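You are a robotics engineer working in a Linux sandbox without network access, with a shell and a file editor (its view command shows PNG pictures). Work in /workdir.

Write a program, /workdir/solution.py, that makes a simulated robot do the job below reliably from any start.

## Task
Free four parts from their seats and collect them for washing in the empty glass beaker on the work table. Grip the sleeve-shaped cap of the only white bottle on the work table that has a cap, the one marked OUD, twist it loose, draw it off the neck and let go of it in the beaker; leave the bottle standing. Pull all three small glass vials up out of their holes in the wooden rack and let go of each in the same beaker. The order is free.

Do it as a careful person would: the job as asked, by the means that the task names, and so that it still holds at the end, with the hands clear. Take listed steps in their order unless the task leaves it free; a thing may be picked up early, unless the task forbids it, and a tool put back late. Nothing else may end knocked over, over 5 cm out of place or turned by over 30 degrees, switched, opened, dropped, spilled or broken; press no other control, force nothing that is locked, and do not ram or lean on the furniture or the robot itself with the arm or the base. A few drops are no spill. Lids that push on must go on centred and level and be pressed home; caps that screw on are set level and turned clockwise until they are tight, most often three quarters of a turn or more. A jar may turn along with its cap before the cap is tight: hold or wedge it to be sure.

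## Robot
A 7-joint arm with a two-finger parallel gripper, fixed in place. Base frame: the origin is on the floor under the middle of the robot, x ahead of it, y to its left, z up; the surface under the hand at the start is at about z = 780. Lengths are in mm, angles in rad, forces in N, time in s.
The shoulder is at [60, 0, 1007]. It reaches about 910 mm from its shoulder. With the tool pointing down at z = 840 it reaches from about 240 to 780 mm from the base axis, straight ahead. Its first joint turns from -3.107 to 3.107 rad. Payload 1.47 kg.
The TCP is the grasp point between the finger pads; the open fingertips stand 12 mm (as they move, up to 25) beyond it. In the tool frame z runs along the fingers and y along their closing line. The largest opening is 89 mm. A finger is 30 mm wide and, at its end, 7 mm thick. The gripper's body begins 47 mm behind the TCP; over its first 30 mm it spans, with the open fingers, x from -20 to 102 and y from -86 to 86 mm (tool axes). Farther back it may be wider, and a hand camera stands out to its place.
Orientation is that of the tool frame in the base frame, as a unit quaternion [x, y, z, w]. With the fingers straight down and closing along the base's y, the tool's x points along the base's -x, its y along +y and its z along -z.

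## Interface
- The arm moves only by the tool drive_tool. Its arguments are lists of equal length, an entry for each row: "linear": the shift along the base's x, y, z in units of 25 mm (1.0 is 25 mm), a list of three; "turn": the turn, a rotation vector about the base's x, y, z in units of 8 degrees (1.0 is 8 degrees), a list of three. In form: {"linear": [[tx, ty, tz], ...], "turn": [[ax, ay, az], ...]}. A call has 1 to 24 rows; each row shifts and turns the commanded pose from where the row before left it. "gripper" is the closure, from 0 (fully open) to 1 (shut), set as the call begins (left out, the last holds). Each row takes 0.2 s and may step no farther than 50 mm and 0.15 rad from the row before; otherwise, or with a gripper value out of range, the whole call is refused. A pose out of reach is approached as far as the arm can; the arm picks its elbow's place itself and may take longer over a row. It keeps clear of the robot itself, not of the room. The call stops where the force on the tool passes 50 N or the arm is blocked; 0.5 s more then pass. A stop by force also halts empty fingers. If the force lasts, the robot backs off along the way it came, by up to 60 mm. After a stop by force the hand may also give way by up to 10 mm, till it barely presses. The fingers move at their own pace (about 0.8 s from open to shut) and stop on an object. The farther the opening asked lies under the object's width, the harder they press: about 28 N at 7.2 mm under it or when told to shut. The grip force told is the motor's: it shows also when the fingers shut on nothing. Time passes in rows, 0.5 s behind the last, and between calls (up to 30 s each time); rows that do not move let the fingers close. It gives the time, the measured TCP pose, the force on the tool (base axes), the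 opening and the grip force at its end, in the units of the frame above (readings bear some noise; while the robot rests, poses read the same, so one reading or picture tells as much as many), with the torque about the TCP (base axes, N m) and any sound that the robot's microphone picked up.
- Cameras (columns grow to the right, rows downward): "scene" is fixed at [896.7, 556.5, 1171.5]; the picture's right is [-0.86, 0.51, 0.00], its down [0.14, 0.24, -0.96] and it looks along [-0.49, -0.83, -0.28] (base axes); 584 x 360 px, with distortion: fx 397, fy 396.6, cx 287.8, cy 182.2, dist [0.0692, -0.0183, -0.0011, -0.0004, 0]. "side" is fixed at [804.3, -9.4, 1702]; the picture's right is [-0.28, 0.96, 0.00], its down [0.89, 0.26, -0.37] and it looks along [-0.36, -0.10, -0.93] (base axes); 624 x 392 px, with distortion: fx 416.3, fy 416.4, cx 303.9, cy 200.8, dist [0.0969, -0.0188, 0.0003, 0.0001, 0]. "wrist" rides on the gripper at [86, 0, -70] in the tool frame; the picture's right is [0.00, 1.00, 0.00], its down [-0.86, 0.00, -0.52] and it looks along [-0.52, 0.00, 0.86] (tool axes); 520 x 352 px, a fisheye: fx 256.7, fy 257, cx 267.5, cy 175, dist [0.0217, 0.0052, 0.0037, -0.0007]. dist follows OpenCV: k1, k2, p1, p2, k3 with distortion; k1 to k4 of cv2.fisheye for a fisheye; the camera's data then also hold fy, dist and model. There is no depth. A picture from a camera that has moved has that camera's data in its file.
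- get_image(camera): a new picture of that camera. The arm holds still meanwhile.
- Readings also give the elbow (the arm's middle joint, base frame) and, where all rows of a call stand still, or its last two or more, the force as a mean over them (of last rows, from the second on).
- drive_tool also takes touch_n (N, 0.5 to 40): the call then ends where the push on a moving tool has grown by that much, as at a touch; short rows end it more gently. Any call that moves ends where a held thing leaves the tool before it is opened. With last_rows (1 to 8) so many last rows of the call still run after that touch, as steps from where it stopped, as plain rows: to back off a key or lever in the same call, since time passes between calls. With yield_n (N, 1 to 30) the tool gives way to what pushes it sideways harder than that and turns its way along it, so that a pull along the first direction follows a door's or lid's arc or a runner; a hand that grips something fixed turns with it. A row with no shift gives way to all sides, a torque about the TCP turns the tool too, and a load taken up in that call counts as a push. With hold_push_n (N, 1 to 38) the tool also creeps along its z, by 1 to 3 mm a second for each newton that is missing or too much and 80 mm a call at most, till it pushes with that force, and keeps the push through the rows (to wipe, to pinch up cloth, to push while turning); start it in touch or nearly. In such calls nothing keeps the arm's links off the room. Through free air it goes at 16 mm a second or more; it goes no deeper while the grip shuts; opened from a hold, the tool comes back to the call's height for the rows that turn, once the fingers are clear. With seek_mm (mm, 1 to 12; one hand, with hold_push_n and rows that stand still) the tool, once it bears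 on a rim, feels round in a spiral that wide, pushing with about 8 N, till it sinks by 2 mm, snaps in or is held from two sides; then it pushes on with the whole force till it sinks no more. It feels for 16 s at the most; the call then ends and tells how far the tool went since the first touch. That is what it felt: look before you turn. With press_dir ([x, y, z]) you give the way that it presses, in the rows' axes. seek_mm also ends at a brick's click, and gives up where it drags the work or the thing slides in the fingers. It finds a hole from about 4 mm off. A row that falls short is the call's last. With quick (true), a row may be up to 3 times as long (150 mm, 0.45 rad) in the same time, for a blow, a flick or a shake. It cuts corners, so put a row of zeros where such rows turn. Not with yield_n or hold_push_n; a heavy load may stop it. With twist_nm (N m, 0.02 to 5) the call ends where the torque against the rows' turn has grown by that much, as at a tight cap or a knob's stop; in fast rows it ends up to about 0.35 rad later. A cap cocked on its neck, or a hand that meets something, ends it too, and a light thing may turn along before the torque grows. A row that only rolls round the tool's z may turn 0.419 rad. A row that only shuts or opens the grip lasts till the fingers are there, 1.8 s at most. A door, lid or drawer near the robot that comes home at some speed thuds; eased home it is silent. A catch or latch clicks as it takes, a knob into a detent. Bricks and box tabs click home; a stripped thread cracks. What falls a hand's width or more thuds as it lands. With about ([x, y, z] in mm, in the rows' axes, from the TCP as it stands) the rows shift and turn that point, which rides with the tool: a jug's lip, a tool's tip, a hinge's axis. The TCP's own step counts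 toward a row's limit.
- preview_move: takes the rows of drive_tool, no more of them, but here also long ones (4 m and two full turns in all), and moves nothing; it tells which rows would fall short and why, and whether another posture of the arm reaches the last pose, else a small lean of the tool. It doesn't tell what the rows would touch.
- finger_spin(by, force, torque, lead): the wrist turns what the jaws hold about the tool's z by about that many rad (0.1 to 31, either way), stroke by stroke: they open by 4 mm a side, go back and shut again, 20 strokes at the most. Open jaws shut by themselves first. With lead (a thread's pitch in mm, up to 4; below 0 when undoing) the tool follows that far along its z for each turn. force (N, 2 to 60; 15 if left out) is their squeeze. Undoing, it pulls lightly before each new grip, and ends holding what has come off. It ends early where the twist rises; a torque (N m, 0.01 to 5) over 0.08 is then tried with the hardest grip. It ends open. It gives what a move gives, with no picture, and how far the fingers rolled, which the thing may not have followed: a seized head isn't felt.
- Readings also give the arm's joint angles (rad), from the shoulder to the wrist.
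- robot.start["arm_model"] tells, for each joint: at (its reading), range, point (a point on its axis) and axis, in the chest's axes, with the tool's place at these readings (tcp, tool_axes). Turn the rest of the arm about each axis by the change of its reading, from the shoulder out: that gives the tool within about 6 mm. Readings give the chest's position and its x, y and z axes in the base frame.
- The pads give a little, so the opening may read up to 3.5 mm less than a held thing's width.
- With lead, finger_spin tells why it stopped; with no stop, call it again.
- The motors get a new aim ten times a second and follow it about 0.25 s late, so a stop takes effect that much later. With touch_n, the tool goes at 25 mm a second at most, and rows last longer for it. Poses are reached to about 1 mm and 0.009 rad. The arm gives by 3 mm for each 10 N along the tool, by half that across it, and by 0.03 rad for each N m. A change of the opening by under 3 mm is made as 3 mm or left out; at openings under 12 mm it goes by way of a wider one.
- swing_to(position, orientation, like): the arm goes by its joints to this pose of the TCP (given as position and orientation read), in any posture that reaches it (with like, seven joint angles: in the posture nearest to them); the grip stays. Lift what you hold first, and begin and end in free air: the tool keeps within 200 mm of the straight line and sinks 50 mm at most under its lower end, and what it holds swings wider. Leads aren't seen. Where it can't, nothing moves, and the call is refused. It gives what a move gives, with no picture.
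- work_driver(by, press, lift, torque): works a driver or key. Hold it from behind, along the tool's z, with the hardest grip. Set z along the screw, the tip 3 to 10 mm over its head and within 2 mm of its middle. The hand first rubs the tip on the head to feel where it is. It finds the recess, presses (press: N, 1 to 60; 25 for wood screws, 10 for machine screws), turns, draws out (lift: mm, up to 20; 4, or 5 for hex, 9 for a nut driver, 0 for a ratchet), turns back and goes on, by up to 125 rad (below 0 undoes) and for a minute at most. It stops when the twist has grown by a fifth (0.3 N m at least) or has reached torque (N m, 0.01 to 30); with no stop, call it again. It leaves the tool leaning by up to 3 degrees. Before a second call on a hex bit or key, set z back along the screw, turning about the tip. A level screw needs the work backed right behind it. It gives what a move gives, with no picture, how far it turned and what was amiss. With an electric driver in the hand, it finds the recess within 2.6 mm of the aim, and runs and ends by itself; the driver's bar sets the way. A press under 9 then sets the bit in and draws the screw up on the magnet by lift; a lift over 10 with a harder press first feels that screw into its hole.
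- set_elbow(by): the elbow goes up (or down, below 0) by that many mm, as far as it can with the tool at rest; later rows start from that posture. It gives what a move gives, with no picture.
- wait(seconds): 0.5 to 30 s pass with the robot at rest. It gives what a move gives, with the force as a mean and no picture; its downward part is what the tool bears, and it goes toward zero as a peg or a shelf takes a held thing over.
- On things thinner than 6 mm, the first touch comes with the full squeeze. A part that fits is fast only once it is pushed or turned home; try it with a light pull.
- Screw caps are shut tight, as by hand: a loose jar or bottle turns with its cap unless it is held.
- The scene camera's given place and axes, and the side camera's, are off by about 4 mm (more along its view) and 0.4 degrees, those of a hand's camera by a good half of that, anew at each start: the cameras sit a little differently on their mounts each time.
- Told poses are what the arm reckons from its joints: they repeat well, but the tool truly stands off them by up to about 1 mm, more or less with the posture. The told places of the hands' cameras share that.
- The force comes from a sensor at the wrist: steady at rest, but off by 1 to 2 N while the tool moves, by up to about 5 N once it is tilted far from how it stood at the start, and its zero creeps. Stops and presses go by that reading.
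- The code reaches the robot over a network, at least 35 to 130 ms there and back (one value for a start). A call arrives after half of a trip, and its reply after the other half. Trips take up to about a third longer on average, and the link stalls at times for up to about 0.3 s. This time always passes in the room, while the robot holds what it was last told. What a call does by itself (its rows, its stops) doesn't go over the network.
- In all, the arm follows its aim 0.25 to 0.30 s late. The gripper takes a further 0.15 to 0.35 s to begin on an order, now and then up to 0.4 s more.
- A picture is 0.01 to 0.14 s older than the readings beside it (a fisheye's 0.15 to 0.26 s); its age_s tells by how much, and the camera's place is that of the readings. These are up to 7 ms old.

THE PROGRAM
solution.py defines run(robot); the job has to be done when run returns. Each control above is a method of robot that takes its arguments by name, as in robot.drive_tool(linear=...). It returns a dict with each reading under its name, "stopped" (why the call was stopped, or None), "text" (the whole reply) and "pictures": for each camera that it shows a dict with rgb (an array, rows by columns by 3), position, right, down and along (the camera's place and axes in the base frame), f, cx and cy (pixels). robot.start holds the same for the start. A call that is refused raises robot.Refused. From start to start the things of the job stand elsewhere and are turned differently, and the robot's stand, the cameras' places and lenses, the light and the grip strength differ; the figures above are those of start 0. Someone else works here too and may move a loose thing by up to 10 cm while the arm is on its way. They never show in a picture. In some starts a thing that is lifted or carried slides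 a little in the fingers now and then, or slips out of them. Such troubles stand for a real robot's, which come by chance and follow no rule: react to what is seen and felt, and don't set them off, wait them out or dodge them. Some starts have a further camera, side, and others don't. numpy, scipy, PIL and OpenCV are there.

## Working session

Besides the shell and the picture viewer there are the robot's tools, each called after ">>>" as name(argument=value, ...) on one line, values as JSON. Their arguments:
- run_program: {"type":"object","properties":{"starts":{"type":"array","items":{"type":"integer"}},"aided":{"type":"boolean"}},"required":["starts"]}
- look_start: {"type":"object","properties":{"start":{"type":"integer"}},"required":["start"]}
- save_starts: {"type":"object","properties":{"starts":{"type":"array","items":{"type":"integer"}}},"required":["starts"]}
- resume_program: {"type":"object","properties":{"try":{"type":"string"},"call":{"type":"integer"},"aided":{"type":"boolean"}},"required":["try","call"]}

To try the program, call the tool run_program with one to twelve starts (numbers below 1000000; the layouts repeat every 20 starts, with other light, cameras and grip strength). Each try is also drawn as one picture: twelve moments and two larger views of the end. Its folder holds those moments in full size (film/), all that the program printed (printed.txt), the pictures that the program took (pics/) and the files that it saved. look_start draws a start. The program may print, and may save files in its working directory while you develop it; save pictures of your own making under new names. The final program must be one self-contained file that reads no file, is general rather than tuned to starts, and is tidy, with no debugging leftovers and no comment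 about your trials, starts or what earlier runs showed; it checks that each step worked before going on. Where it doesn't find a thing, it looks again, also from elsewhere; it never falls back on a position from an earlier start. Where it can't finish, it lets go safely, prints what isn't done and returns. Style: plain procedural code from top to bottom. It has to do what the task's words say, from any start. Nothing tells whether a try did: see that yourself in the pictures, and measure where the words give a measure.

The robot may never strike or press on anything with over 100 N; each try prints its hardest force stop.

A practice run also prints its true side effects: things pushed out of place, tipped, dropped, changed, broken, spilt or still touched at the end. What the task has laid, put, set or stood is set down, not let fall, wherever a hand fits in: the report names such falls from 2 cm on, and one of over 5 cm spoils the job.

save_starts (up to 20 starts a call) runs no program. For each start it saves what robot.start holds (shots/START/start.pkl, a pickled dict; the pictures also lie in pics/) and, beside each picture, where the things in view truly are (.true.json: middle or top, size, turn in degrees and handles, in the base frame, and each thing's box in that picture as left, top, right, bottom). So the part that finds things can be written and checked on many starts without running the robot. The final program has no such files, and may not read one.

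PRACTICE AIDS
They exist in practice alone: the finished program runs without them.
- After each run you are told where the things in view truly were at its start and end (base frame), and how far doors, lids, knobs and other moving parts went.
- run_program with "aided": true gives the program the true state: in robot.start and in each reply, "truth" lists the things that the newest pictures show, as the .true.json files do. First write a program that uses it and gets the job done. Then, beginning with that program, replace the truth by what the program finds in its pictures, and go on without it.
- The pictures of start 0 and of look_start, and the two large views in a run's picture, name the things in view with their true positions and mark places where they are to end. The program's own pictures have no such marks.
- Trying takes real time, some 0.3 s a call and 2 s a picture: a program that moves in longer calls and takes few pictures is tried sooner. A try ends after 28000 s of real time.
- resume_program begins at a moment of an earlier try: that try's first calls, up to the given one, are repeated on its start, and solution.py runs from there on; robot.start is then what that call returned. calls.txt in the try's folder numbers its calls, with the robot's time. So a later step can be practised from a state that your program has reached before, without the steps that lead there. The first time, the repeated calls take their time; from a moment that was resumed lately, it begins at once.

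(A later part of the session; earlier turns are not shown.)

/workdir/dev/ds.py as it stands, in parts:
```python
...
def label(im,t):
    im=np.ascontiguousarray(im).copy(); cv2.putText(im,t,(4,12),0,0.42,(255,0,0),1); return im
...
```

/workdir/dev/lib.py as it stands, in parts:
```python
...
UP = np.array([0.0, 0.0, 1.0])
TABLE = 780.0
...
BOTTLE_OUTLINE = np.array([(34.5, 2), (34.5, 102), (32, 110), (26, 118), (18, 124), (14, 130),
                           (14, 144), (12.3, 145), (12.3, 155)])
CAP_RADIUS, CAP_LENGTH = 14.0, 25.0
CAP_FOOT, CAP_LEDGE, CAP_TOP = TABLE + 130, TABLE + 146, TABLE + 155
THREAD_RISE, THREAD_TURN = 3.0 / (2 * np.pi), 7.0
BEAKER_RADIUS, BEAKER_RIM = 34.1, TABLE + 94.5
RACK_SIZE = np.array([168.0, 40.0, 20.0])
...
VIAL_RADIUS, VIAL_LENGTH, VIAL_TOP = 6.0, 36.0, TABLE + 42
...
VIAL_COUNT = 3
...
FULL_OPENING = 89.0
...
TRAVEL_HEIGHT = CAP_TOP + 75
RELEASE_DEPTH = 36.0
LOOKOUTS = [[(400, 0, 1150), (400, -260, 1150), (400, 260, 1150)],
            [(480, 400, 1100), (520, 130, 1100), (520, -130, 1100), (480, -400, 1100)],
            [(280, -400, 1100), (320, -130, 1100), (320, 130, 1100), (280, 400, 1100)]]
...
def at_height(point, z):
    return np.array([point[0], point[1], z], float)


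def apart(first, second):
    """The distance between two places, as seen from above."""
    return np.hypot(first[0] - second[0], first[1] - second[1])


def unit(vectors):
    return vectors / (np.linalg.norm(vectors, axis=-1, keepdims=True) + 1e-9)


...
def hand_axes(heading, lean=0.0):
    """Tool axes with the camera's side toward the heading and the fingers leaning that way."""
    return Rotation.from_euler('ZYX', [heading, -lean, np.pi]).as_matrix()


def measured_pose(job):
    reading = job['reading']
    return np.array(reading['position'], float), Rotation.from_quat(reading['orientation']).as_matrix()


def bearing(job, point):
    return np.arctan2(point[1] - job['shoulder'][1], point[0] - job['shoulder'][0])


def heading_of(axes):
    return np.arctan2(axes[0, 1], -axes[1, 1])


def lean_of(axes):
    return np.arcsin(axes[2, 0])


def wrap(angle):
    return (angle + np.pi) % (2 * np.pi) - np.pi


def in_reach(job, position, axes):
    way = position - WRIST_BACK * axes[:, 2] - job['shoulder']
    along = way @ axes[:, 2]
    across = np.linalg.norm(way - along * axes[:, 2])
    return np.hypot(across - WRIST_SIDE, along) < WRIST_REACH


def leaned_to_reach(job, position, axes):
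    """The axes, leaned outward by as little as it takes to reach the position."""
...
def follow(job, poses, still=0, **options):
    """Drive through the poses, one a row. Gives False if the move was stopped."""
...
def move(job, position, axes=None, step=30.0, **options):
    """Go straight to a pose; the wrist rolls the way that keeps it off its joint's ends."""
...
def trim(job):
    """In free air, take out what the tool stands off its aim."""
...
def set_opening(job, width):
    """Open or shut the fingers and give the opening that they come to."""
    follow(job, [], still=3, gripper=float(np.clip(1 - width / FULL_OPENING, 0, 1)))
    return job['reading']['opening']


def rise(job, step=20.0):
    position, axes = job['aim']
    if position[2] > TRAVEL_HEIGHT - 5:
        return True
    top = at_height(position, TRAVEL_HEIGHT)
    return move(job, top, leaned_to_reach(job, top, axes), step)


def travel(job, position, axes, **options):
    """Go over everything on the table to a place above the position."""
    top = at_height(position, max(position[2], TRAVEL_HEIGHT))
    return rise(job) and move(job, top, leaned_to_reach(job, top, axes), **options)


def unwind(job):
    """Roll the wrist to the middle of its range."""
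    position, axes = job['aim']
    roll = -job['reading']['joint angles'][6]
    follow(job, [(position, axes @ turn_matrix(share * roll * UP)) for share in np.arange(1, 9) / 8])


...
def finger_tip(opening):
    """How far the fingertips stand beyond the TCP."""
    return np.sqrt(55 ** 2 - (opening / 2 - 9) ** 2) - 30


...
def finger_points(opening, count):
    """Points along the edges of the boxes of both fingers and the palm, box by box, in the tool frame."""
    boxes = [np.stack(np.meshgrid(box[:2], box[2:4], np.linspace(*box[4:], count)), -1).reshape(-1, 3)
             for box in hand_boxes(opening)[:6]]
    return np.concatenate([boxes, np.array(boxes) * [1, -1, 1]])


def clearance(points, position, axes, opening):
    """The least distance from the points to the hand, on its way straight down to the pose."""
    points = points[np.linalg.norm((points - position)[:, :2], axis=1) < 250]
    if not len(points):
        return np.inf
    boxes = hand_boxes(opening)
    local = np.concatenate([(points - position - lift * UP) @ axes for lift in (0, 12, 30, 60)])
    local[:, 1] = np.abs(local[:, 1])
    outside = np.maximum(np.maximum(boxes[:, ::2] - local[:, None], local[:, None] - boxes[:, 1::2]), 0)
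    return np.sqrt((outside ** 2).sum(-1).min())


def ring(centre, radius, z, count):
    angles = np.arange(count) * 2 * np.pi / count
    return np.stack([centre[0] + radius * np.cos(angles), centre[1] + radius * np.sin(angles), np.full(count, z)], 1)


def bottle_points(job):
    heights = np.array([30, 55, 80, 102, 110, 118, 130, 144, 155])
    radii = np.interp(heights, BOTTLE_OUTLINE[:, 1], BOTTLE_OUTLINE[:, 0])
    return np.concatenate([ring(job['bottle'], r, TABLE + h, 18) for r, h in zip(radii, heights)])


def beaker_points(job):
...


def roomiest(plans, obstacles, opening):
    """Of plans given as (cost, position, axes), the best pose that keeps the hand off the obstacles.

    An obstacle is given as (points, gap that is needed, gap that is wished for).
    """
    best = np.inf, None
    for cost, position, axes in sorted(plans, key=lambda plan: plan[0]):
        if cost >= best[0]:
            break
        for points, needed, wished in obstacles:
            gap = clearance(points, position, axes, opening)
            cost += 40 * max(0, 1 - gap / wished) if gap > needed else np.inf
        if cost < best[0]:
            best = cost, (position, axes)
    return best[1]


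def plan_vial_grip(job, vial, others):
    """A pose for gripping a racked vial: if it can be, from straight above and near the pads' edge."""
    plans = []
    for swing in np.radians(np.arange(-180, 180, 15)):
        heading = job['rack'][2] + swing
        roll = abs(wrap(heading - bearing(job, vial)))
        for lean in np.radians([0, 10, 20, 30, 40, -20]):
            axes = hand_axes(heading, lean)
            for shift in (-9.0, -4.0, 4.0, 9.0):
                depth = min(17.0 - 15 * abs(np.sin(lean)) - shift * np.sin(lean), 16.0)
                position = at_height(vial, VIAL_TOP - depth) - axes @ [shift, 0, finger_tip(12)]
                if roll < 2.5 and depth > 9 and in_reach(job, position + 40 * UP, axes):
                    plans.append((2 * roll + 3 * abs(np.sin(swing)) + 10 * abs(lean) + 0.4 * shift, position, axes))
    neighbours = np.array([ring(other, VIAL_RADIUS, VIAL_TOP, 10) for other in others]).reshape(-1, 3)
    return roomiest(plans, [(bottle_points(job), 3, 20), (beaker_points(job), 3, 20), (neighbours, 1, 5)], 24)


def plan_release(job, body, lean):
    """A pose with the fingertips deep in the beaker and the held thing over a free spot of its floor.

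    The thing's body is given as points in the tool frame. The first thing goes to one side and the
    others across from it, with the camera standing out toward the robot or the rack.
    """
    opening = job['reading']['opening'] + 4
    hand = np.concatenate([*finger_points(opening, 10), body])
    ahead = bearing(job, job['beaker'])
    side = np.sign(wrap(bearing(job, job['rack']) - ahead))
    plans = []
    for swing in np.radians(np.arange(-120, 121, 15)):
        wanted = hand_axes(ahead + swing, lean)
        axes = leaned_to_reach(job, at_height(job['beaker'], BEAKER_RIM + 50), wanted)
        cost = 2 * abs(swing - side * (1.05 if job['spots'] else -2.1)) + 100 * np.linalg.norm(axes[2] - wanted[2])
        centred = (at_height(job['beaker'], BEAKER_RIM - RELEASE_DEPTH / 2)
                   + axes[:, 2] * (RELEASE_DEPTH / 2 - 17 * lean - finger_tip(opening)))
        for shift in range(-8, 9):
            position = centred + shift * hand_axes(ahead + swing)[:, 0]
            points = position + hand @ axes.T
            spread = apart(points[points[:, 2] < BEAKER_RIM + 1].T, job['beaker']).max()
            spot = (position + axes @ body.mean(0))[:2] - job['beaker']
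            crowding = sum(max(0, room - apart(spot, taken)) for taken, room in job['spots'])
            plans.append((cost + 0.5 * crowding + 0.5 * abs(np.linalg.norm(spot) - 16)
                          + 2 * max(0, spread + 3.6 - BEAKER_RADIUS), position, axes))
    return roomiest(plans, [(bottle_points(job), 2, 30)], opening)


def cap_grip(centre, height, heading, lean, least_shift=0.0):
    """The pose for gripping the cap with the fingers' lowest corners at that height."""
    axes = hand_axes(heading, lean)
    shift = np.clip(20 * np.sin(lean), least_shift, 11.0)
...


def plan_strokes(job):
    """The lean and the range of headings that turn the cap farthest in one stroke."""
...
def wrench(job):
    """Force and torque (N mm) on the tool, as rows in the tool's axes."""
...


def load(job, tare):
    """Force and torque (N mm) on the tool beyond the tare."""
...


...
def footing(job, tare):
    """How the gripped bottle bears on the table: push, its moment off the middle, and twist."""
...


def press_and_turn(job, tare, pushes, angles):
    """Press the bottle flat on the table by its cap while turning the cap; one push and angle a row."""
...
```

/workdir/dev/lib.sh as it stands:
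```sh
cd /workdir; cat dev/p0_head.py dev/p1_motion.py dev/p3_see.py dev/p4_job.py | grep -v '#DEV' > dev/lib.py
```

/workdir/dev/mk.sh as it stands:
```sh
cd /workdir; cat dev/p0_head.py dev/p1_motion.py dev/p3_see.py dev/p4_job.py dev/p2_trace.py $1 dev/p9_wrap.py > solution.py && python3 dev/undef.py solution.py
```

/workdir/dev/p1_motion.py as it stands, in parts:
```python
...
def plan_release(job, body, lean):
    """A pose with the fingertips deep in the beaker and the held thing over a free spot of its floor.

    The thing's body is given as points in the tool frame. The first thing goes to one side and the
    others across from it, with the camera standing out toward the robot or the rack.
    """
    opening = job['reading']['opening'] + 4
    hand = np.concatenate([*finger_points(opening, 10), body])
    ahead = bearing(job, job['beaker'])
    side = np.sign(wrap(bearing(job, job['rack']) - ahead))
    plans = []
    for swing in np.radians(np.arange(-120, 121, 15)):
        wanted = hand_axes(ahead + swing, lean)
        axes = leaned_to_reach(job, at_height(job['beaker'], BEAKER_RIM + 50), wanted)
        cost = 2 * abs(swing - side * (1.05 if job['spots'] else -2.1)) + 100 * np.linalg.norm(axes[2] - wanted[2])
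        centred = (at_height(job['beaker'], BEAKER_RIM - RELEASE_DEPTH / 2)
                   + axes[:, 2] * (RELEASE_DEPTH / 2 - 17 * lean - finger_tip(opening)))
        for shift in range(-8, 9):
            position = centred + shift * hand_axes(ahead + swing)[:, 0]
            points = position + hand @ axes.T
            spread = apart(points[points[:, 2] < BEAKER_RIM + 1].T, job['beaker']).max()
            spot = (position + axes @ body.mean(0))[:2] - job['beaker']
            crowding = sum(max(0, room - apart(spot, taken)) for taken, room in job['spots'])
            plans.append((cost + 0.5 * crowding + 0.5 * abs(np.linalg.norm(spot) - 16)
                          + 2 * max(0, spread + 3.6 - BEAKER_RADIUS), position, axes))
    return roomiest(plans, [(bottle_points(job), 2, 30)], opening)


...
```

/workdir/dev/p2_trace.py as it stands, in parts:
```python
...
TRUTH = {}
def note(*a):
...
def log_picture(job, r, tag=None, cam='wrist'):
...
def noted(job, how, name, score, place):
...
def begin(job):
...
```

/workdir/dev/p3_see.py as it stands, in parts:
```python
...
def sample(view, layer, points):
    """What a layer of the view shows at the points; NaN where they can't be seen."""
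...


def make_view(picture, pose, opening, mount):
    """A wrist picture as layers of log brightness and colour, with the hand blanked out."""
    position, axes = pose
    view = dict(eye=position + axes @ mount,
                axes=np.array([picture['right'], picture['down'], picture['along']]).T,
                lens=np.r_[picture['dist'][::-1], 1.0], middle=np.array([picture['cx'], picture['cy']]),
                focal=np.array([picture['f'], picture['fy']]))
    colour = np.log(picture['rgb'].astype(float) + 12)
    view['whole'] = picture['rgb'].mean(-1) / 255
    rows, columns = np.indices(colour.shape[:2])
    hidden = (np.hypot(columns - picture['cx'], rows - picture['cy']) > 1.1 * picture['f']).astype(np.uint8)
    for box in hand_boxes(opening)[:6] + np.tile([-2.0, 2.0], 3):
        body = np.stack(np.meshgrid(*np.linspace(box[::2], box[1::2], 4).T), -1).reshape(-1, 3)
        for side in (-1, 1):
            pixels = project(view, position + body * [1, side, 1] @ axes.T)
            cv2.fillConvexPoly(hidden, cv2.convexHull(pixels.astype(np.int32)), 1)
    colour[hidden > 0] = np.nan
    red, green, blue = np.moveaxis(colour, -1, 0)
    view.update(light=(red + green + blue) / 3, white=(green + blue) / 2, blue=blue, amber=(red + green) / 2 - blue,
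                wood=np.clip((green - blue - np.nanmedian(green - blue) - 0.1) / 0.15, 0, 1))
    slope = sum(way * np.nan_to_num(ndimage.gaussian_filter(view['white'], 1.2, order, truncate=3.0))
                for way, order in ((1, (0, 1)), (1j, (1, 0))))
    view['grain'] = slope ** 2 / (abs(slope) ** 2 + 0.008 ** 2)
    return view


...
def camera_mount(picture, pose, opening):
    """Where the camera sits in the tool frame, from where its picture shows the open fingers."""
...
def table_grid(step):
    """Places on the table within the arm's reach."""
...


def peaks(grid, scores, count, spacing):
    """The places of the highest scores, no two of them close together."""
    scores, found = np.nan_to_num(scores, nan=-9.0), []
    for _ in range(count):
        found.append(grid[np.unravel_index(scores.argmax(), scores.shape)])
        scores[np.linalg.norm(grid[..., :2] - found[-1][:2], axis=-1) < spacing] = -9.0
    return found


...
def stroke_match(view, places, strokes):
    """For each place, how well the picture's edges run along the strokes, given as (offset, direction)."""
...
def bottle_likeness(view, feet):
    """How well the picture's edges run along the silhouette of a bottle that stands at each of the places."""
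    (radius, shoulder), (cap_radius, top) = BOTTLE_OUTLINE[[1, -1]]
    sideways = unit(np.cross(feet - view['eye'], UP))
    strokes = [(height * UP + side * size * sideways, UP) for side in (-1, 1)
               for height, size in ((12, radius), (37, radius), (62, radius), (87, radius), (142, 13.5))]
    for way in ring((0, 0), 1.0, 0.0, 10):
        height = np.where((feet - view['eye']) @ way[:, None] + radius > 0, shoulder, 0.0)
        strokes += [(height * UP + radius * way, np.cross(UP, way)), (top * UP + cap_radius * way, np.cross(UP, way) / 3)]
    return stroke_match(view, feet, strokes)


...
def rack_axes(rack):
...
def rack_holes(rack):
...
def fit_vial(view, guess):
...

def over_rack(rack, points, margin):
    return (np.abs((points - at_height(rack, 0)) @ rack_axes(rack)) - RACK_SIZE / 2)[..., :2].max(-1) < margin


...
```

```bash
cd /workdir; cp dev/p4_job.py dev/old2_p4_job.py; cp dev/p3_see.py dev/old2_p3_see.py; cp dev/p1_motion.py dev/old2_p1_motion.py
python3 - <<'EOF'
s=open('dev/p3_see.py').read()
a=s.index('def over_rack')
s=s[:a]+'''# ---------------------------------------------------------------- seeing what has changed
# A pair is an earlier and a later view from one place.

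def patch(half_length, half_width):
    """Level points round the origin, 1 mm apart."""
    return np.moveaxis(np.mgrid[-half_length:half_length + 1, -half_width:half_width + 1, :1][..., 0], 0, -1)


def difference(pair, layer, points):
    return sample(pair[1], layer, points) - sample(pair[0], layer, points)


def paling(pair, points):
    """How much paler a patch has become, beyond what a shift by 1 mm or a change of the light explains."""
    before, after = [ndimage.gaussian_filter(sample(view, 'blue', points), 0.8) for view in pair]
    after -= np.nanmedian(after - before)
    return np.nan_to_num(after - np.clip(after, ndimage.minimum_filter(before, 3), ndimage.maximum_filter(before, 3)))


def new_in_beaker(pair, centre):
    points = at_height(centre, TABLE + 20) + patch(45, 45)
    changed = ndimage.gaussian_filter(np.minimum(np.abs(paling(pair, points)), 0.1), 3)
    note('landed', changed[apart(points, centre) < BEAKER_RADIUS + 2].max().round(3))  #DEV
    return changed[apart(points, centre) < BEAKER_RADIUS + 2].max() > 0.03


def new_spots(pair, layer, grid):
    """The change over a grid on the table, without its grain and without what changed all around."""
    plan = difference(pair, layer, grid)
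    plan = np.nan_to_num(plan - np.nanmedian(plan))
    return ndimage.gaussian_filter(plan, 2) - ndimage.gaussian_filter(plan, 10)


def vial_on_rack(pair, rack):
    """The middle and axis of pale glass that has come onto the rack, or None."""
    points = rack_holes(rack).mean(0) + patch(105, 40) @ rack_axes(rack).T
    paler = paling(pair, points) > 0.05
    labels = ndimage.label(ndimage.binary_dilation(paler, iterations=4))[0][paler]
    glass = points[paler][labels == np.bincount(labels, minlength=1).argmax()]
    note('glass', len(glass))  #DEV
    if len(glass) < 90:
        return None
    _, sizes, ways = np.linalg.svd(glass - glass.mean(0), full_matrices=False)
    standing = sizes[0] / np.sqrt(len(glass)) < VIAL_RADIUS
    sight = pair[1]['eye'] - glass.mean(0)
    if standing:
        return glass.mean(0) + VIAL_LENGTH * (sight / sight[2] - UP / 2), UP
    return glass.mean(0) + VIAL_RADIUS * sight / sight[2], at_height(ways[0], 0)


def fit_loose_vial(pairs, guess):
    """The score, middle and axis of a new amber streak on the table, as a standing or lying vial makes."""
    feet = at_height(guess, TABLE) + 1.5 * patch(10, 10).reshape(-1, 3)
    best = -np.inf, None, None
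    for axis in [UP, *ring((0, 0), 1.0, 0.0, 24)[:12]]:
        middles = feet + (VIAL_LENGTH / 2 if axis[2] else VIAL_RADIUS) * UP
        body = middles + np.linspace(-14, 14, 8)[:, None, None] * axis
        contrasts = []
        for pair in pairs:
            across = unit(np.cross(middles - pair[1]['eye'], axis))
            tip = VIAL_LENGTH / 2 * axis + 8 * unit(np.cross(across, middles - pair[1]['eye']))
            parts = [body[:4], body[4:], body - 11 * across, body + 11 * across, [middles - tip], [middles + tip]]
            amber = np.array([np.mean([difference(pair, 'amber', part + off * across) for off in (-3, 0, 3)], (0, 1))
                              for part in parts])
            contrasts.append(amber[:2].mean(0) + amber[:2].min(0) - amber[2:].mean(0) - amber[2:].max(0))
        scores = np.nan_to_num(contrasts).mean(0) / 2
        if scores.max() > best[0]:
            best = scores.max(), middles[scores.argmax()], axis
    return best


def fit_loose_cap(view, guess):
    middles = at_height(guess, TABLE + 18) + patch(22, 22).reshape(-1, 3)
    scores = stroke_match(view, middles, [(13.3 * way, np.cross(UP, way)) for way in ring((0, 0), 1.0, 0.0, 16)])
    return scores.max(), middles[scores.argmax(), :2]
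'''
s=s.replace("""        strokes += [(height * UP + radius * way, np.cross(UP, way)), (top * UP + cap_radius * way, np.cross(UP, way) / 3)]
""","""        strokes += [(height * UP + radius * way, np.cross(UP, way)),
                    (top * UP + cap_radius * way, np.cross(UP, way) / 3)]
""")
s=s.replace("scores[np.linalg.norm(grid[..., :2] - found[-1][:2], axis=-1) < spacing] = -9.0","scores[apart(grid, found[-1]) < spacing] = -9.0")
s=s.replace("view = dict(eye=position + axes @ mount,","view = dict(pose=pose, eye=position + axes @ mount,")
open('dev/p3_see.py','w').write(s)

s=open('dev/p1_motion.py').read()
s=s.replace('''    """The distance between two places, as seen from above."""
    return np.hypot(first[0] - second[0], first[1] - second[1])''','''    """The distance between places, as seen from above."""
    return np.linalg.norm(first[..., :2] - second[..., :2], axis=-1)''')
s=s.replace("points = points[np.linalg.norm((points - position)[:, :2], axis=1) < 250]","points = points[apart(points, position) < 250]")
s=s.replace("apart(points[points[:, 2] < BEAKER_RIM + 1].T, job['beaker'])","apart(points[points[:, 2] < BEAKER_RIM + 1], job['beaker'])")
s=s.replace('''def roomiest(''','''def vial_points(vials):
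    return np.array([ring(vial, VIAL_RADIUS, VIAL_TOP, 10) for vial in vials]).reshape(-1, 3)


def roomiest(''')
s=s.replace('''    neighbours = np.array([ring(other, VIAL_RADIUS, VIAL_TOP, 10) for other in others]).reshape(-1, 3)
    return roomiest(plans, [(bottle_points(job), 3, 20), (beaker_points(job), 3, 20), (neighbours, 1, 5)], 24)
''','''    return roomiest(plans, [(bottle_points(job), 3, 20), (beaker_points(job), 3, 20), (vial_points(others), 1, 5)], 24)


def plan_loose_grip(job, tips, axis, opening, racked):
    """A pose with the open fingertips on both sides of a place, closing across the axis."""
    ahead = bearing(job, tips)
    headings = ahead + np.radians(np.arange(-135, 136, 15)) if axis[2] else np.arctan2(*axis[1::-1]) + [0, np.pi]
    plans = []
    for heading in headings:
        axes = leaned_to_reach(job, tips + 60 * UP, hand_axes(heading))
        fingers = finger_points(opening, 2) @ axes.T
        for shift in (-10, -5, 0, 5, 10):
            position = at_height(tips - axes @ [shift, 0, finger_tip(opening)], tips[2] - fingers[..., 2].min())
            if abs(wrap(heading - ahead)) < 2.5 and axes[2, 2] < -0.85:
                plans.append((abs(wrap(heading - ahead)) + 0.3 * abs(shift), position, axes))
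    rack = rack_holes(job['rack']).mean(0) + 4 * patch(*RACK_SIZE[:2] / 8).reshape(-1, 3) @ rack_axes(job['rack']).T
    return roomiest(plans, [(bottle_points(job), 3, 20), (beaker_points(job), 3, 20),
                            (rack, 0.5, 2), (vial_points(racked), 0.5, 5)], opening)
''')
s=s.replace("cost + 0.5 * crowding +","cost + crowding +")
open('dev/p1_motion.py','w').write(s)
EOF
cat > dev/p4_job.py <<'EOF'


# ---------------------------------------------------------------- finding things

# For each thing: how to guess its place in a view, how to fit it there, and the least score of a find.
FINDERS = dict(beaker=(guess_beaker, fit_beaker, 0.52),
               bottle=(guess_bottle, fit_bottle, 0.54),
               rack=(guess_rack, fit_rack, 0.45),
               vial=(lambda view: [], fit_vial, 0.5))


def snapshot(job):
    follow(job, [], still=1)
    reply = job['robot'].get_image(camera='wrist')
    log_picture(job, reply)  #DEV
    return reply['pictures']['wrist'], measured_pose(job), job['reading']['opening']


def look(job):
    return make_view(*snapshot(job), job['mount'])


def look_again(job, view):
    """The pair of an earlier view and a new one from its place."""
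    travel(job, *view['pose'])
    trim(job)
    return view, look(job)


def look_down_on(job, place, **options):
    heading = bearing(job, place)
    travel(job, at_height(place, TRAVEL_HEIGHT) - 60 * hand_axes(heading)[:, 0], hand_axes(heading, 0.5), **options)
    return look(job)


def find(job, name, views):
    """Look for a thing all over the views and note its place."""
    guess, fit, least = FINDERS[name]
    fits = [fit(view, place) for view in views for place in guess(view)]
    if name == 'bottle' and 'beaker' in job:
        fits = [(score, place) for score, place in fits if apart(place, job['beaker']) > 45]
    score, place = max(fits, key=lambda found: found[0], default=(0.0, None))
    noted(job, 'find', name, score, place)  #DEV
    if score >= least:
        job[name] = place
    return score >= least


def find_again(job, name, view):
    """Look for a thing where it was, else all over the view."""
    score, place = FINDERS[name][1](view, job[name])
    noted(job, 'again', name, score, place)  #DEV
    if score < job['least score'][name]:
        return find(job, name, [view])
    job[name] = place
    return True


def survey(job, names):
    """Look over the table from high up, and from further places while a thing is missing. Gives those not found."""
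    for lookouts in LOOKOUTS:
        snapshots = []
        for place in np.array(lookouts, float):
            travel(job, place, hand_axes(place[1] / 2600, 0.8), step=45)
            snapshots.append(snapshot(job))
        if 'mount' not in job:
            job['mount'] = np.median([camera_mount(*taken) for taken in snapshots], 0)
        views = [make_view(*taken, job['mount']) for taken in snapshots]
        job['views'].setdefault('table', views)
        names = [name for name in names if not find(job, name, views)]
        if not names:
            break
    return names


def still_there(job, name, view, tolerance):
    """Whether the view shows a thing where it was; if it doesn't, the thing's new place is looked for."""
    before = job[name]
    if find_again(job, name, view):
        return apart(job[name], before) < tolerance
    if name == 'vial' or (not survey(job, [name]) and apart(job[name], before) < 10):
        # The thing may only show faintly from here: ask for less next time.
        job['least score'][name] -= 0.03
    return False


def close_in(job, name, pose, gap):
    """Go down to a pose planned for a thing, looking from high up and from that gap that it is still there."""
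    (position, axes), planned = pose, job[name]
    if not travel(job, position, axes):
        return False
    job['views'][name] = look(job)
    if not still_there(job, name, job['views'][name], 10):
        return False
    hover = position + at_height(job[name] - planned, gap)
    if not move(job, hover, leaned_to_reach(job, hover, axes), 8, touch_n=4):
        return False
    trim(job)
    if not still_there(job, name, look(job), 4):
        return False
    position = position + at_height(job[name] - planned, 0)
    return move(job, position + gap * UP) and move(job, position, axes, 4, touch_n=3)


def racked_vials(job):
    """The places of the vials that stand in the rack, the farthest first; None if the rack isn't found."""
    for _ in range(4):
        view = job['views']['rack'] = look_down_on(job, job['rack'], gripper=0.0)
        if still_there(job, 'rack', view, 30):
            for name in ('beaker', 'bottle'):
                if apart(job[name], job['rack']) < 350:
                    find_again(job, name, view)
            fits = [fit_vial(view, hole[:2]) for hole in rack_holes(job['rack'])]
            note('holes', np.array([f[0] for f in fits]))  #DEV
            vials = [place for score, place in fits if score >= job['least score']['vial']]
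            return sorted(vials, key=lambda place: -apart(place, job['shoulder']))
    return None


def search_table(job):
    """Look over the table again. Gives pairs of views, a grid, and where on it a dropped part may lie."""
    rise(job)
    set_opening(job, FULL_OPENING)
    pairs = [look_again(job, view) for view in job['views']['table']]
    for name in ('beaker', 'bottle'):
        find(job, name, [view for _, view in pairs])
    grid = table_grid(2.0) + 12 * UP
    off_rack = (np.abs((grid - at_height(job['rack'], 0)) @ rack_axes(job['rack'])) > RACK_SIZE / 2)[..., :2].any(-1)
    off_vessels = np.minimum(apart(grid, job['beaker']), apart(grid, job['bottle'])) > BEAKER_RADIUS + 3
    return pairs, grid, off_rack & off_vessels & (apart(grid, job['shoulder']) < 790)


def find_dropped_cap(job):
    """The place of the cap on the table, or None."""
    pairs, grid, free = search_table(job)
    scores = np.median([ndimage.gaussian_filter(np.abs(new_spots(pair, 'light', grid)), 4) for pair in pairs], 0)
    for guess in peaks(grid, scores * free, 3, 40):
        score, place = fit_loose_cap(look_down_on(job, guess, touch_n=6), guess)
        note('loose cap', guess, scores[apart(grid, guess) < 1], score, place, TRUTH.get('bottle cap'))  #DEV
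        if score > 0.44:
            return place
    return None


def find_dropped_vial(job):
    """The middle and axis of a vial on the table, or None."""
    pairs, grid, free = search_table(job)
    scores = np.median([new_spots(pair, 'amber', grid) for pair in pairs], 0)
    fits = [fit_loose_vial(pairs, guess) for guess in peaks(grid, scores * free, 8, 20)]
    note('loose vial', [(round(float(s), 3), m, a) for s, m, a in sorted(fits, key=lambda f: -f[0])[:3]])  #DEV
    fits = [fit for fit in fits if fit[0] > 0.045 and apart(fit[1], job['beaker']) > BEAKER_RADIUS + 3]
    return max(fits, key=lambda fit: fit[0])[1:] if fits else None


# ---------------------------------------------------------------- carrying

def holding(job):
    return job['held'] is not None and job['reading']['opening'] > VIAL_RADIUS


def note_held(job, radius, ends):
    """Note where a cylinder was gripped, and points round both its ends in the tool frame."""
    position, axes = measured_pose(job)
    across = np.linalg.svd(np.diff(ends, axis=0))[2][1:]
    rim = ring((0, 0), radius, 0.0, 12)[:, :2] @ across
    job['held'] = dict(pose=(position, axes), body=(np.concatenate([end + rim for end in ends]) - position) @ axes)


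def let_go(job):
    """Open the fingers a little and lift the hand clear."""
    job['held'] = None
    set_opening(job, job['reading']['opening'] + 5)
    rise(job, 8)


def put_back(job):
    """Let go; a part that is still held is first set down where it was taken."""
    if holding(job):
        position, axes = job['held']['pose']
        if apart(job['aim'][0], position) > 3:
            travel(job, position, axes)
        move(job, position, axes, 4, touch_n=3)
    let_go(job)


def pick_up(job, middle, axis, radius, length, racked):
    """Grip a dropped part from above, across its axis, and lift it."""
    tips = middle if axis[2] else middle - (radius - 2.5) * UP
    for opening in 2 * radius + np.array([24, 12]):
        pose = plan_loose_grip(job, tips, axis, opening, racked)
        if pose is not None:
            break
    else:
        note('!! no plan')  #DEV
        return False
    set_opening(job, opening)
    if not travel(job, *pose, touch_n=6):
        return False
    trim(job)
    if not move(job, *pose, 4, touch_n=3):
        move(job, job['aim'][0] + 1.5 * UP)
    note('pick up', middle, axis, pose[0], job['aim'][0], np.degrees([heading_of(pose[1]), lean_of(pose[1])]), opening)  #DEV
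    if job['aim'][0][2] - pose[0][2] > 8 or not 1.4 * radius < set_opening(job, 0) < 2.7 * radius:
        set_opening(job, opening)
        return False
    note_held(job, radius, [middle - axis * length / 2, middle + axis * length / 2])
    return move(job, job['aim'][0] + 25 * UP, step=4, touch_n=6)


def landed(job):
    """Look into the beaker from where it was last seen, and tell whether something new is in it."""
    if 'beaker' not in job['views']:
        return False
    pair = look_again(job, job['views']['beaker'])
    job['views']['beaker'] = pair[1]
    return still_there(job, 'beaker', pair[1], 10) and new_in_beaker(pair, job['beaker'])


def deliver(job):
    """Carry the held part into the beaker and let go of it there. Gives whether it has come to lie in it."""
    lean = np.clip(lean_of(job['aim'][1]) - 0.35, 0, 0.3)
    for attempt in range(8):
        if not holding(job):
            note('!! LOST', job['reading']['position'])  #DEV
            break
        if attempt == 3:
            survey(job, ['beaker', 'bottle'])
        pose = plan_release(job, job['held']['body'], lean)
        if pose is None:
            continue
        spot = (pose[0] + pose[1] @ job['held']['body'].mean(0))[:2] - job['beaker']
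        arrived = close_in(job, 'beaker', pose, RELEASE_DEPTH + 40)
        short = job['aim'][0][2] - pose[0][2]
        if short < RELEASE_DEPTH:
            job['spots'].append((spot, job['reading']['opening'] / 2 + VIAL_RADIUS + 5))
        if arrived or short < min(4 + 6 * attempt, RELEASE_DEPTH - 14):
            note('release', attempt, arrived, round(short, 1), job['reading']['position'], job['reading']['opening'], np.degrees([heading_of(pose[1]), lean_of(pose[1])]), spot)  #DEV
            if not arrived:
                move(job, job['aim'][0] + 2 * UP)
            let_go(job)
            return landed(job)
    put_back(job)
    return landed(job)


# ---------------------------------------------------------------- the cap

def grip_cap(job, pose):
    """Grip the cap's narrow upper part. Gives the tare of the force sensor, or None."""
    rise(job)
    set_opening(job, 70)
    if close_in(job, 'bottle', pose, 22):
        follow(job, [], still=4)
        tare = wrench(job)
        width = set_opening(job, 0)
        note('grip', np.degrees([heading_of(pose[1]), lean_of(pose[1])]), width)  #DEV
        if abs(width - 2 * BOTTLE_OUTLINE[-1, 0]) < 1.5:
            return tare
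        set_opening(job, 70)
    return None


def turn_cap(job, tare, angle, tight):
    """One stroke, ending with open fingers. Gives how far the cap turned on its neck."""
    turned = 0.0
    going = press_and_turn(job, tare, [4, 8, 12, 16], np.zeros(4)) and press_and_turn(job, tare, [20, 22], [0, 0])
    if going and tight:
        going = press_and_turn(job, tare, np.r_[28, 33, 37, np.full(11, 41), 34, 28, 22, 22],
                               np.r_[np.zeros(4), np.linspace(0.03, 0.8, 14)])
        if going and footing(job, tare)[2] > 150:
            # The bottle has turned along with its cap: turn it back.
            press_and_turn(job, tare, np.full(8, 12), np.linspace(-0.1, -0.8, 8))
            going = False
        turned = 0.8 * going
    while going and turned < angle - 0.05:
        part = min(angle - turned, 0.8)
        going = press_and_turn(job, tare, np.full(8, 22), np.linspace(part / 8, part, 8))
        turned += part * going
    push = footing(job, tare)[0]
    press_and_turn(job, tare, np.linspace(push, -1, 5)[1:], np.zeros(4))
    set_opening(job, 70)
    job['aim'] = measured_pose(job)
    return turned


def draw_cap(job):
    """Lift the cap off its neck. Gives whether it came free."""
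    heading = bearing(job, job['bottle'])
    lean = next((lean for lean in np.arange(0, 1.3, 0.03)
                 if in_reach(job, *cap_grip(job['bottle'], CAP_LEDGE + 30, heading, lean))), 1.3)
    tare = grip_cap(job, cap_grip(job['bottle'], CAP_LEDGE + 4, heading, lean, 9.0))
    if tare is None:
        return False
    position = job['aim'][0]
    note_held(job, CAP_RADIUS, [at_height(job['bottle'], z + 3) for z in (CAP_TOP - CAP_LENGTH, CAP_TOP)])
    for lift in (6, 25):
        move(job, position + lift * UP, step=3, still=4)
        note('lift', lift, load(job, tare)[0], job['reading']['opening'])  #DEV
        if load(job, tare)[0][2] < -1.5:
            # The bottle hangs on the cap: set it down and turn on.
            move(job, position, step=2)
            job['held'] = None
            set_opening(job, 70)
            job['turn wanted'] += 1.6
            return False
    return True


def unscrew_cap(job):
    """Turn the cap stroke by stroke till it can be drawn off."""
    turned, setbacks = 0.0, 0
    while setbacks < 10:
        left = job['turn wanted'] - turned
        if left < 0.1:
            if draw_cap(job):
                return True
            setbacks += 1
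            continue
        lean, first, last = plan_strokes(job)
        height = CAP_LEDGE + 1 + THREAD_RISE * min(turned, THREAD_TURN)
        tare = grip_cap(job, cap_grip(job['bottle'], height, first, lean))
        angle = 0.0 if tare is None else turn_cap(job, tare, min(last - first, left), not turned)
        turned += angle
        setbacks += not angle
    return False


def retake_cap(job):
    """Take the cap up again after it has fallen, from the table or from the neck."""
    place = find_dropped_cap(job)
    if place is None:
        return draw_cap(job)
    return pick_up(job, at_height(place, TABLE + 10), UP, CAP_RADIUS, CAP_LENGTH, rack_holes(job['rack']))


def collect_cap(job):
    if not unscrew_cap(job):
        return
    for attempt in range(4):
        if (attempt == 0 or retake_cap(job)) and deliver(job):
            job['cap collected'] = True
            return
        put_back(job)


# ---------------------------------------------------------------- the vials

def pull_vial(job, vials):
    """Pull one of the vials up out of its hole."""
    for index, vial in enumerate(vials):
        pose = plan_vial_grip(job, vial, vials[:index] + vials[index + 1:])
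        if pose is not None:
            break
    else:
        return False
    job['vial'] = vial
    note('vial', vial, np.degrees([heading_of(pose[1]), np.arcsin(pose[1][2, 0])]))  #DEV
    set_opening(job, 24)
    if not close_in(job, 'vial', pose, 35) or abs(set_opening(job, 0) - 2 * VIAL_RADIUS) > 3:
        return False
    note_held(job, VIAL_RADIUS, [at_height(job['vial'], z) for z in (VIAL_TOP - VIAL_LENGTH, VIAL_TOP)])
    return move(job, job['aim'][0] + 25 * UP, step=4, touch_n=12)


def retake_vial(job, earlier_view, racked):
    """Take a vial up again after it has fallen onto the rack or the table."""
    found = vial_on_rack((earlier_view, job['views']['rack']), job['rack']) or find_dropped_vial(job)
    return found is not None and pick_up(job, *found, VIAL_RADIUS, VIAL_LENGTH, racked)


def collect_vials(job):
    """Bring the vials into the beaker, counting after each that none is astray."""
    earlier_view, searches = None, 0
    for attempt in range(6 * VIAL_COUNT):
        vials = racked_vials(job)
        if vials is None:
            return
        if job['vials collected'] + len(vials) < VIAL_COUNT and searches:
            searches -= 1
            taken = retake_vial(job, earlier_view, vials)
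        elif vials:
            earlier_view, searches = job['views']['rack'], 3
            failures = attempt - job['vials collected']
            taken = pull_vial(job, vials[::-1] if failures % 4 > 1 else vials)
        else:
            return
        if taken:
            job['vials collected'] += deliver(job)
        else:
            put_back(job)


# ---------------------------------------------------------------- the job

def run(robot):
    job = {'robot': robot, 'reading': robot.start,
           'shoulder': np.array(robot.start['chest position']) + robot.start['arm_model']['point'][0],
           'views': {}, 'least score': dict(beaker=0.48, bottle=0.42, rack=0.45, vial=0.5),
           'held': None, 'spots': [], 'turn wanted': THREAD_TURN, 'cap collected': False, 'vials collected': 0}
    job['aim'] = measured_pose(job)
    begin(job)  #DEV
    try:
        unwind(job)
        missing = survey(job, ['beaker', 'bottle', 'rack'])
        if missing:
            print('Not found:', ', '.join(missing))
        else:
            collect_cap(job)
            collect_vials(job)
        rise(job)
    except robot.Refused as refusal:
        print('A move was refused:', refusal)
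        job['aim'] = measured_pose(job)
        put_back(job)
    if not job['cap collected']:
        print("Not done: the cap wasn't seen to land in the beaker.")
    if job['vials collected'] < VIAL_COUNT:
        print(f"Not done: only {job['vials collected']} of the {VIAL_COUNT} vials were seen to land in the beaker.")
    elif job['cap collected']:
        print('The cap and the vials are in the beaker.')
EOF
sed -i 's/^CAP_FOOT, CAP_LEDGE, CAP_TOP = TABLE + 130, TABLE + 146, TABLE + 155/CAP_LEDGE, CAP_TOP = TABLE + 146, TABLE + 155/' dev/p0_head.py
sh dev/lib.sh; python3 dev/undef.py dev/lib.py; sh dev/mk.sh
```

```text
unused []
lines 1086 long []
unused ['traceback']
lines 1162 long [1109, 1141, 1146, 1151]
```

```bash
cd /workdir; python3 - <<'EOF'
def rep(s,a,b):
    assert s.count(a)==1,(s.count(a),a)
    return s.replace(a,b)
def between(s,a,b,new):
    i=s.index(a); j=s.index(b,i)
    return s[:i]+new+s[j:]
s=open('dev/p1_motion.py').read()
s=rep(s,"for share in np.arange(1, 9) / 8])","for share in np.arange(1, 9) / 8], gripper=0.0)")
s=rep(s,'"""Roll the wrist to the middle of its range."""','"""Open the hand and roll the wrist to the middle of its range."""')
s=rep(s,"""    hand = np.concatenate([*finger_points(opening, 10), body])
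""","""    depth = RELEASE_DEPTH if opening < 30 else LEAST_DEPTH + 2
    hand = np.concatenate([*finger_points(opening, 10), body])
""")
s=rep(s,"""        centred = (at_height(job['beaker'], BEAKER_RIM - RELEASE_DEPTH / 2)
                   + axes[:, 2] * (RELEASE_DEPTH / 2 - 17 * lean - finger_tip(opening)))
""","""        centred = (at_height(job['beaker'], BEAKER_RIM - depth / 2)
                   + axes[:, 2] * (depth / 2 - 17 * lean - finger_tip(opening)))
""")
open('dev/p1_motion.py','w').write(s)
s=open('dev/p0_head.py').read()
s=rep(s,"RELEASE_DEPTH = 36.0","RELEASE_DEPTH, LEAST_DEPTH = 36.0, 13.0")
open('dev/p0_head.py','w').write(s)

s=open('dev/p4_job.py').read()
s=between(s,'def racked_vials','def search_table','''def racked_vials(job, aside):
    """The places of the vials in the rack, the farthest first, seen from that far off the rack's middle."""
    for _ in range(4):
        view = look_down_on(job, job['rack'] + aside * rack_axes(job['rack'])[:, 0], gripper=0.0)
        if still_there(job, 'rack', view, 30):
            break
    else:
        return []
    job['views']['rack'] = view
    for name in ('beaker', 'bottle'):
        if apart(job[name], job['rack']) < 350:
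            find_again(job, name, view)
    fits = sorted((fit_vial(view, hole[:2]) for hole in rack_holes(job['rack'])), key=lambda fit: -fit[0])
    note('holes', aside, np.array([f[0] for f in fits]))  #DEV
    expected = max(VIAL_COUNT - job['vials collected'], 1)
    vials = [place for score, place in fits[:expected] if score >= job['least score']['vial']]
    return sorted(vials, key=lambda place: -apart(place, job['shoulder']))


''')
s=between(s,'def put_back','def landed','''def put_back(job):
    """Let go; a part that is still held is first set down where it was taken."""
    if holding(job):
        position, axes = job['held']['pose']
        if apart(job['aim'][0], position) > 3:
            travel(job, position, axes)
        move(job, position, axes, 4, touch_n=3)
    let_go(job)


def lift_part(job):
    """Lift the gripped part a little. Gives False, with the hand clear, if it sticks or slips."""
    if move(job, job['aim'][0] + 25 * UP, step=4, touch_n=12) and holding(job):
        return True
    put_back(job)
    return False


def pick_up(job, middle, axis, radius, length, racked):
    """Grip a dropped part from above, across its axis, and lift it."""
    lying = not axis[2]
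    for opening in 2 * radius + np.array([24, 12]):
        pose = plan_loose_grip(job, middle - lying * (radius - 2.5) * UP, axis, opening, racked)
        if pose is not None:
            break
    else:
        note('!! no plan')  #DEV
        return False
    set_opening(job, opening)
    if not travel(job, *pose, touch_n=6):
        return False
    trim(job)
    if not move(job, *pose, 4, touch_n=3):
        move(job, job['aim'][0] + 1.5 * UP)
    note('pick up', middle, axis, pose[0], job['aim'][0], np.degrees([heading_of(pose[1]), lean_of(pose[1])]), opening)  #DEV
    if job['aim'][0][2] - pose[0][2] > 8 or not 1.4 * radius < set_opening(job, 0) < 2.7 * radius:
        let_go(job)
        return False
    # Where a lying part ends is known only roughly.
    half = (length / 2 + 10 * lying) * axis
    note_held(job, radius, [middle - half, middle + half])
    return lift_part(job)


''')
s=between(s,'def deliver','# ---------------------------------------------------------------- the cap','''def deliver(job):
    """Carry the held part into the beaker and let go of it there. Gives whether it has come to lie in it."""
    body, lean = job['held']['body'], np.clip(lean_of(job['aim'][1]) - 0.35, 0, 0.3)
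    for attempt in range(8):
        if not holding(job):
            note('!! LOST', job['reading']['position'])  #DEV
            let_go(job)
            return apart(job['aim'][0], job['beaker']) < BEAKER_RADIUS and landed(job)
        if attempt == 3:
            survey(job, ['beaker', 'bottle'])
        pose = plan_release(job, body, lean)
        if pose is None:
            continue
        arrived = close_in(job, 'beaker', pose, RELEASE_DEPTH + 40)
        (position, axes), width = job['aim'], job['reading']['opening']
        depth = BEAKER_RIM - position[2] + finger_tip(width)
        if depth > 0:
            job['spots'].append(((position + axes @ body.mean(0))[:2] - job['beaker'], width / 2 + VIAL_RADIUS + 5))
        if arrived or depth > max(RELEASE_DEPTH - 4 - 6 * attempt, LEAST_DEPTH):
            note('release', attempt, arrived, round(depth, 1), job['reading']['position'], width, np.degrees([heading_of(pose[1]), lean_of(pose[1])]), job['spots'][-1][0])  #DEV
            if not arrived:
                move(job, position + 2 * UP)
            let_go(job)
            return landed(job)
    put_back(job)
    return False


''')
s=between(s,'def collect_cap','# ---------------------------------------------------------------- the vials','''def collect_cap(job):
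    if not unscrew_cap(job):
        return
    for attempt in range(4):
        if (attempt == 0 or retake_cap(job)) and deliver(job):
            job['cap collected'] = True
            return


''')
s=between(s,"    if not close_in(job, 'vial', pose, 35)",'# ---------------------------------------------------------------- the job','''    if not close_in(job, 'vial', pose, 35) or abs(set_opening(job, 0) - 2 * VIAL_RADIUS) > 3:
        let_go(job)
        return False
    note_held(job, VIAL_RADIUS, [at_height(job['vial'], z) for z in (VIAL_TOP - VIAL_LENGTH, VIAL_TOP)])
    return lift_part(job)


def retake_vial(job, rack_view, racked):
    """Take a vial up again that has fallen onto the rack or the table since that view."""
    found = vial_on_rack(look_again(job, rack_view), job['rack'])
    if found and pick_up(job, *found, VIAL_RADIUS, VIAL_LENGTH, racked):
        return True
    found = find_dropped_vial(job)
    return found and pick_up(job, *found, VIAL_RADIUS, VIAL_LENGTH, racked)


def collect_vials(job):
    """Bring the vials into the beaker till the rack is empty, counting after each that none is astray."""
    rack_view, searches, setbacks = None, 0, 0
    while setbacks < 15:
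        vials = racked_vials(job, (0, -35, 35)[setbacks % 3])
        if job['vials collected'] + len(vials) < VIAL_COUNT and searches:
            searches -= 1
            taken = retake_vial(job, rack_view, vials)
        elif vials:
            rack_view, searches = job['views']['rack'], 3
            taken = pull_vial(job, vials[::-1] if setbacks % 4 > 1 else vials)
        elif rack_view is None and setbacks < 2:
            taken = False
        else:
            return
        if taken and deliver(job):
            job['vials collected'] += 1
        else:
            setbacks += 1


''')
open('dev/p4_job.py','w').write(s)
EOF
cat > dev/x_slip.py <<'EOF'


true_deliver = deliver
def deliver(job):
    rng = np.random.default_rng(int(job['reading']['time_s'] * 10))
    key = (job['cap collected'], job['vials collected'], job['reading']['opening'] > 18)
    if key not in job.setdefault('dropped', []):
        job['dropped'].append(key)
        n = len(job['dropped'])
        p, a = job['aim']
        if n == 3 or (n == 1 and rng.uniform() < 0.5):
            move(job, p + rng.uniform(0, 50) * UP + [rng.uniform(-5, 5), rng.uniform(-5, 5), 0])
        else:
            travel(job, p + rng.uniform(0.15, 1.0) * (at_height(job['beaker'], p[2]) - p), a)
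        set_opening(job, job['reading']['opening'] + 6)
        set_opening(job, 0)
        note('!! staged drop', n, job['reading']['time_s'], job['reading']['position'])
    return true_deliver(job)
EOF
sh dev/lib.sh; python3 dev/undef.py dev/lib.py; sh dev/mk.sh dev/x_slip.py
cat > dev/t_plan.py <<'EOF'
import sys; sys.path.insert(0,'/workdir/dev')
from lib import *
np.set_printoptions(precision=1,suppress=True)
for bk,bt,rk in (((632,-55.),(578,-232.),(740,50,0.)),((370,-312.),(477,-330.),(590,100,0.)),((629,-133.),(744,-102.),(640,100,0.))):
  job={'shoulder':np.array([60,0,1007.]),'reading':{'opening':12},'rack':np.array(rk),'beaker':np.array(bk),'bottle':np.array(bt),'spots':[]}
  def spread(p,a,o):
    q=p+finger_points(o,30).reshape(-1,3)@a.T; return apart(q[q[:,2]<BEAKER_RIM],job['beaker']).max().round(1), round(clearance(bottle_points(job),p,a,o),1)
  def at(p,a,o): job['reading']=dict(position=p,orientation=Rotation.from_matrix(a).as_quat(),opening=o)
  for lean in (0.8,0):
    p,a=cap_grip(job['bottle'],CAP_LEDGE+4,0,lean,9); at(p,a,24.5); note_held(job,14,[at_height(job['bottle'],z) for z in (913,938)]); body=job['held']['body']
    p,a=plan_release(job,body,np.clip(lean-.35,0,.3)); spot=(p+a@body.mean(0))[:2]-job['beaker']; print(lean,'rel',p-at_height(job['beaker'],0),round(np.degrees(heading_of(a))),spot,*spread(p,a,24.5))
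  job['spots'].append((spot,23.3))
  V=[np.array([rk[0]+x,rk[1]]) for x in (13,-13,-65)]
  for i in range(3):
    p,a=plan_vial_grip(job,V[i],V[i+1:]); at(p,a,12); note_held(job,6,[at_height(V[i],z) for z in (786,822)]); body=job['held']['body']
    print(p,np.degrees([heading_of(a),np.arcsin(a[2,0])]),body.mean(0),end='')
    p,a=plan_release(job,body,0); spot=(p+a@body.mean(0))[:2]-job['beaker']; job['spots'].append((spot,17)); print('  rel',p-at_height(job['beaker'],0),round(np.degrees(heading_of(a))),spot,*spread(p,a,12))
  for tips,ax in (((rk[0]+20,rk[1]+5,802.5),(.6,.8,0)),((rk[0]-30,rk[1]-50,782.5),(1,0,0)),((rk[0]-30,rk[1]-30,798),UP)):
    r=plan_loose_grip(job,np.array(tips,float),np.array(ax,float),36,V[1:]); print(tips,r and (r[0],np.degrees([heading_of(r[1]),lean_of(r[1])])))
EOF
python3 dev/t_plan.py
```

```text
unused []
lines 1104 long []
unused ['traceback']
lines 1198 long [1127, 1159, 1164, 1169]
0.8 rel [ -0.3  -0.4 867.8] -125 [3.6 5. ] 30.5 87.0
0 rel [  0.    0.  863.2] -125 [5.2 7.3] 29.4 56.7
[757.5  50.  832.1] [-0. 10.] [-9.4 -0.  26.9]  rel [ -4.1  -5.7 863.5] 55 [ -9.5 -13.3] 29.1 99.8
[736.   50.  830.9] [0. 0.] [-9.  -0.  26.9]  rel [  2.9  -6.4 863.5] 115 [  6.6 -14.6] 29.1 91.2
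[683.7  52.3 830.9] [15.  0.] [-9.   0.  26.9]  rel [ -7.    0.7 863.5] -5 [-15.9   1.5] 29.1 90.6
(760, 55, 802.5) (array([763. ,  59. , 826.8]), array([53.1,  0. ]))
(710, 0, 782.5) None
(710, 20, 798) (array([710.3,  10. , 822.3]), array([-88.2,   0. ]))
0.8 rel [  0.2  -0.4 867.8] -60 [-3.1  5.4] 30.5 40.9
0 rel [  0.    0.  863.2] -165 [8.7 2.3] 29.4 34.7
[612.  100.  830.9] [0. 0.] [-9.  -0.  26.9]  rel [ -6.1  -3.5 863.5] 30 [-13.9  -8. ] 29.1 37.6
[586.  100.  830.9] [0. 0.] [-9.  -0.  26.9]  rel [ -4.9   5.  863.5] -45 [-11.3  11.4] 29.1 33.3
[534.  100.  830.9] [0. 0.] [-9.  -0.  26.9]  rel [ -5.   -4.9 863.5] 45 [-11.4 -11.3] 29.1 28.3
(610, 105, 802.5) (array([613. , 109. , 826.8]), array([53.1,  0. ]))
(560, 50, 782.5) None
(560, 70, 798) (array([558.8,  60.1, 822.3]), array([83., -0.]))
0.8 rel [  0.3  -0.4 867.8] -58 [-3.3  5.3] 30.5 31.6
0 rel [  0.    0.  863.2] -133 [6.2 6.6] 29.4 46.2
[662.  100.  830.9] [0. 0.] [-9.  -0.  26.9]  rel [ -4.8  -5.1 863.5] 47 [-10.9 -11.7] 29.1 32.7
[636.  100.  830.9] [0. 0.] [-9.  -0.  26.9]  rel [ -6.2   3.3 863.5] -28 [-14.1   7.6] 29.1 43.3
[584.  100.  830.9] [0. 0.] [-9.  -0.  26.9]  rel [  0.2  -7.  863.5] 92 [  0.5 -16. ] 29.1 31.5
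(660, 105, 802.5) (array([663. , 109. , 826.8]), array([53.1,  0. ]))
(610, 50, 782.5) None
(610, 70, 798) (array([611.3,  60.1, 822.3]), array([-82.7,   0. ]))
```

```bash
cd /workdir; sed -i 's/\[(bottle_points(job), 2, 30)\]/[(bottle_points(job), 2, 24)]/' dev/p1_motion.py; sh dev/lib.sh; python3 dev/t_plan.py | grep rel | cut -c1-130| sed -n 6,10p; sh dev/mk.sh dev/x_slip.py
```

```text
0.8 rel [  0.1  -0.5 867.8] -75 [-1.6  6. ] 30.5 28.7
0 rel [  0.    0.  863.2] -165 [8.7 2.3] 29.4 34.7
[612.  100.  830.9] [0. 0.] [-9.  -0.  26.9]  rel [ -6.1  -3.5 863.5] 30 [-13.9  -8. ] 29.1 37.6
[586.  100.  830.9] [0. 0.] [-9.  -0.  26.9]  rel [ -4.9   5.  863.5] -45 [-11.3  11.4] 29.1 33.3
[534.  100.  830.9] [0. 0.] [-9.  -0.  26.9]  rel [ -3.5  -6.1 863.5] 60 [ -8.  -13.8] 29.1 23.2
unused ['traceback']
lines 1198 long [1127, 1159, 1164, 1169]
```

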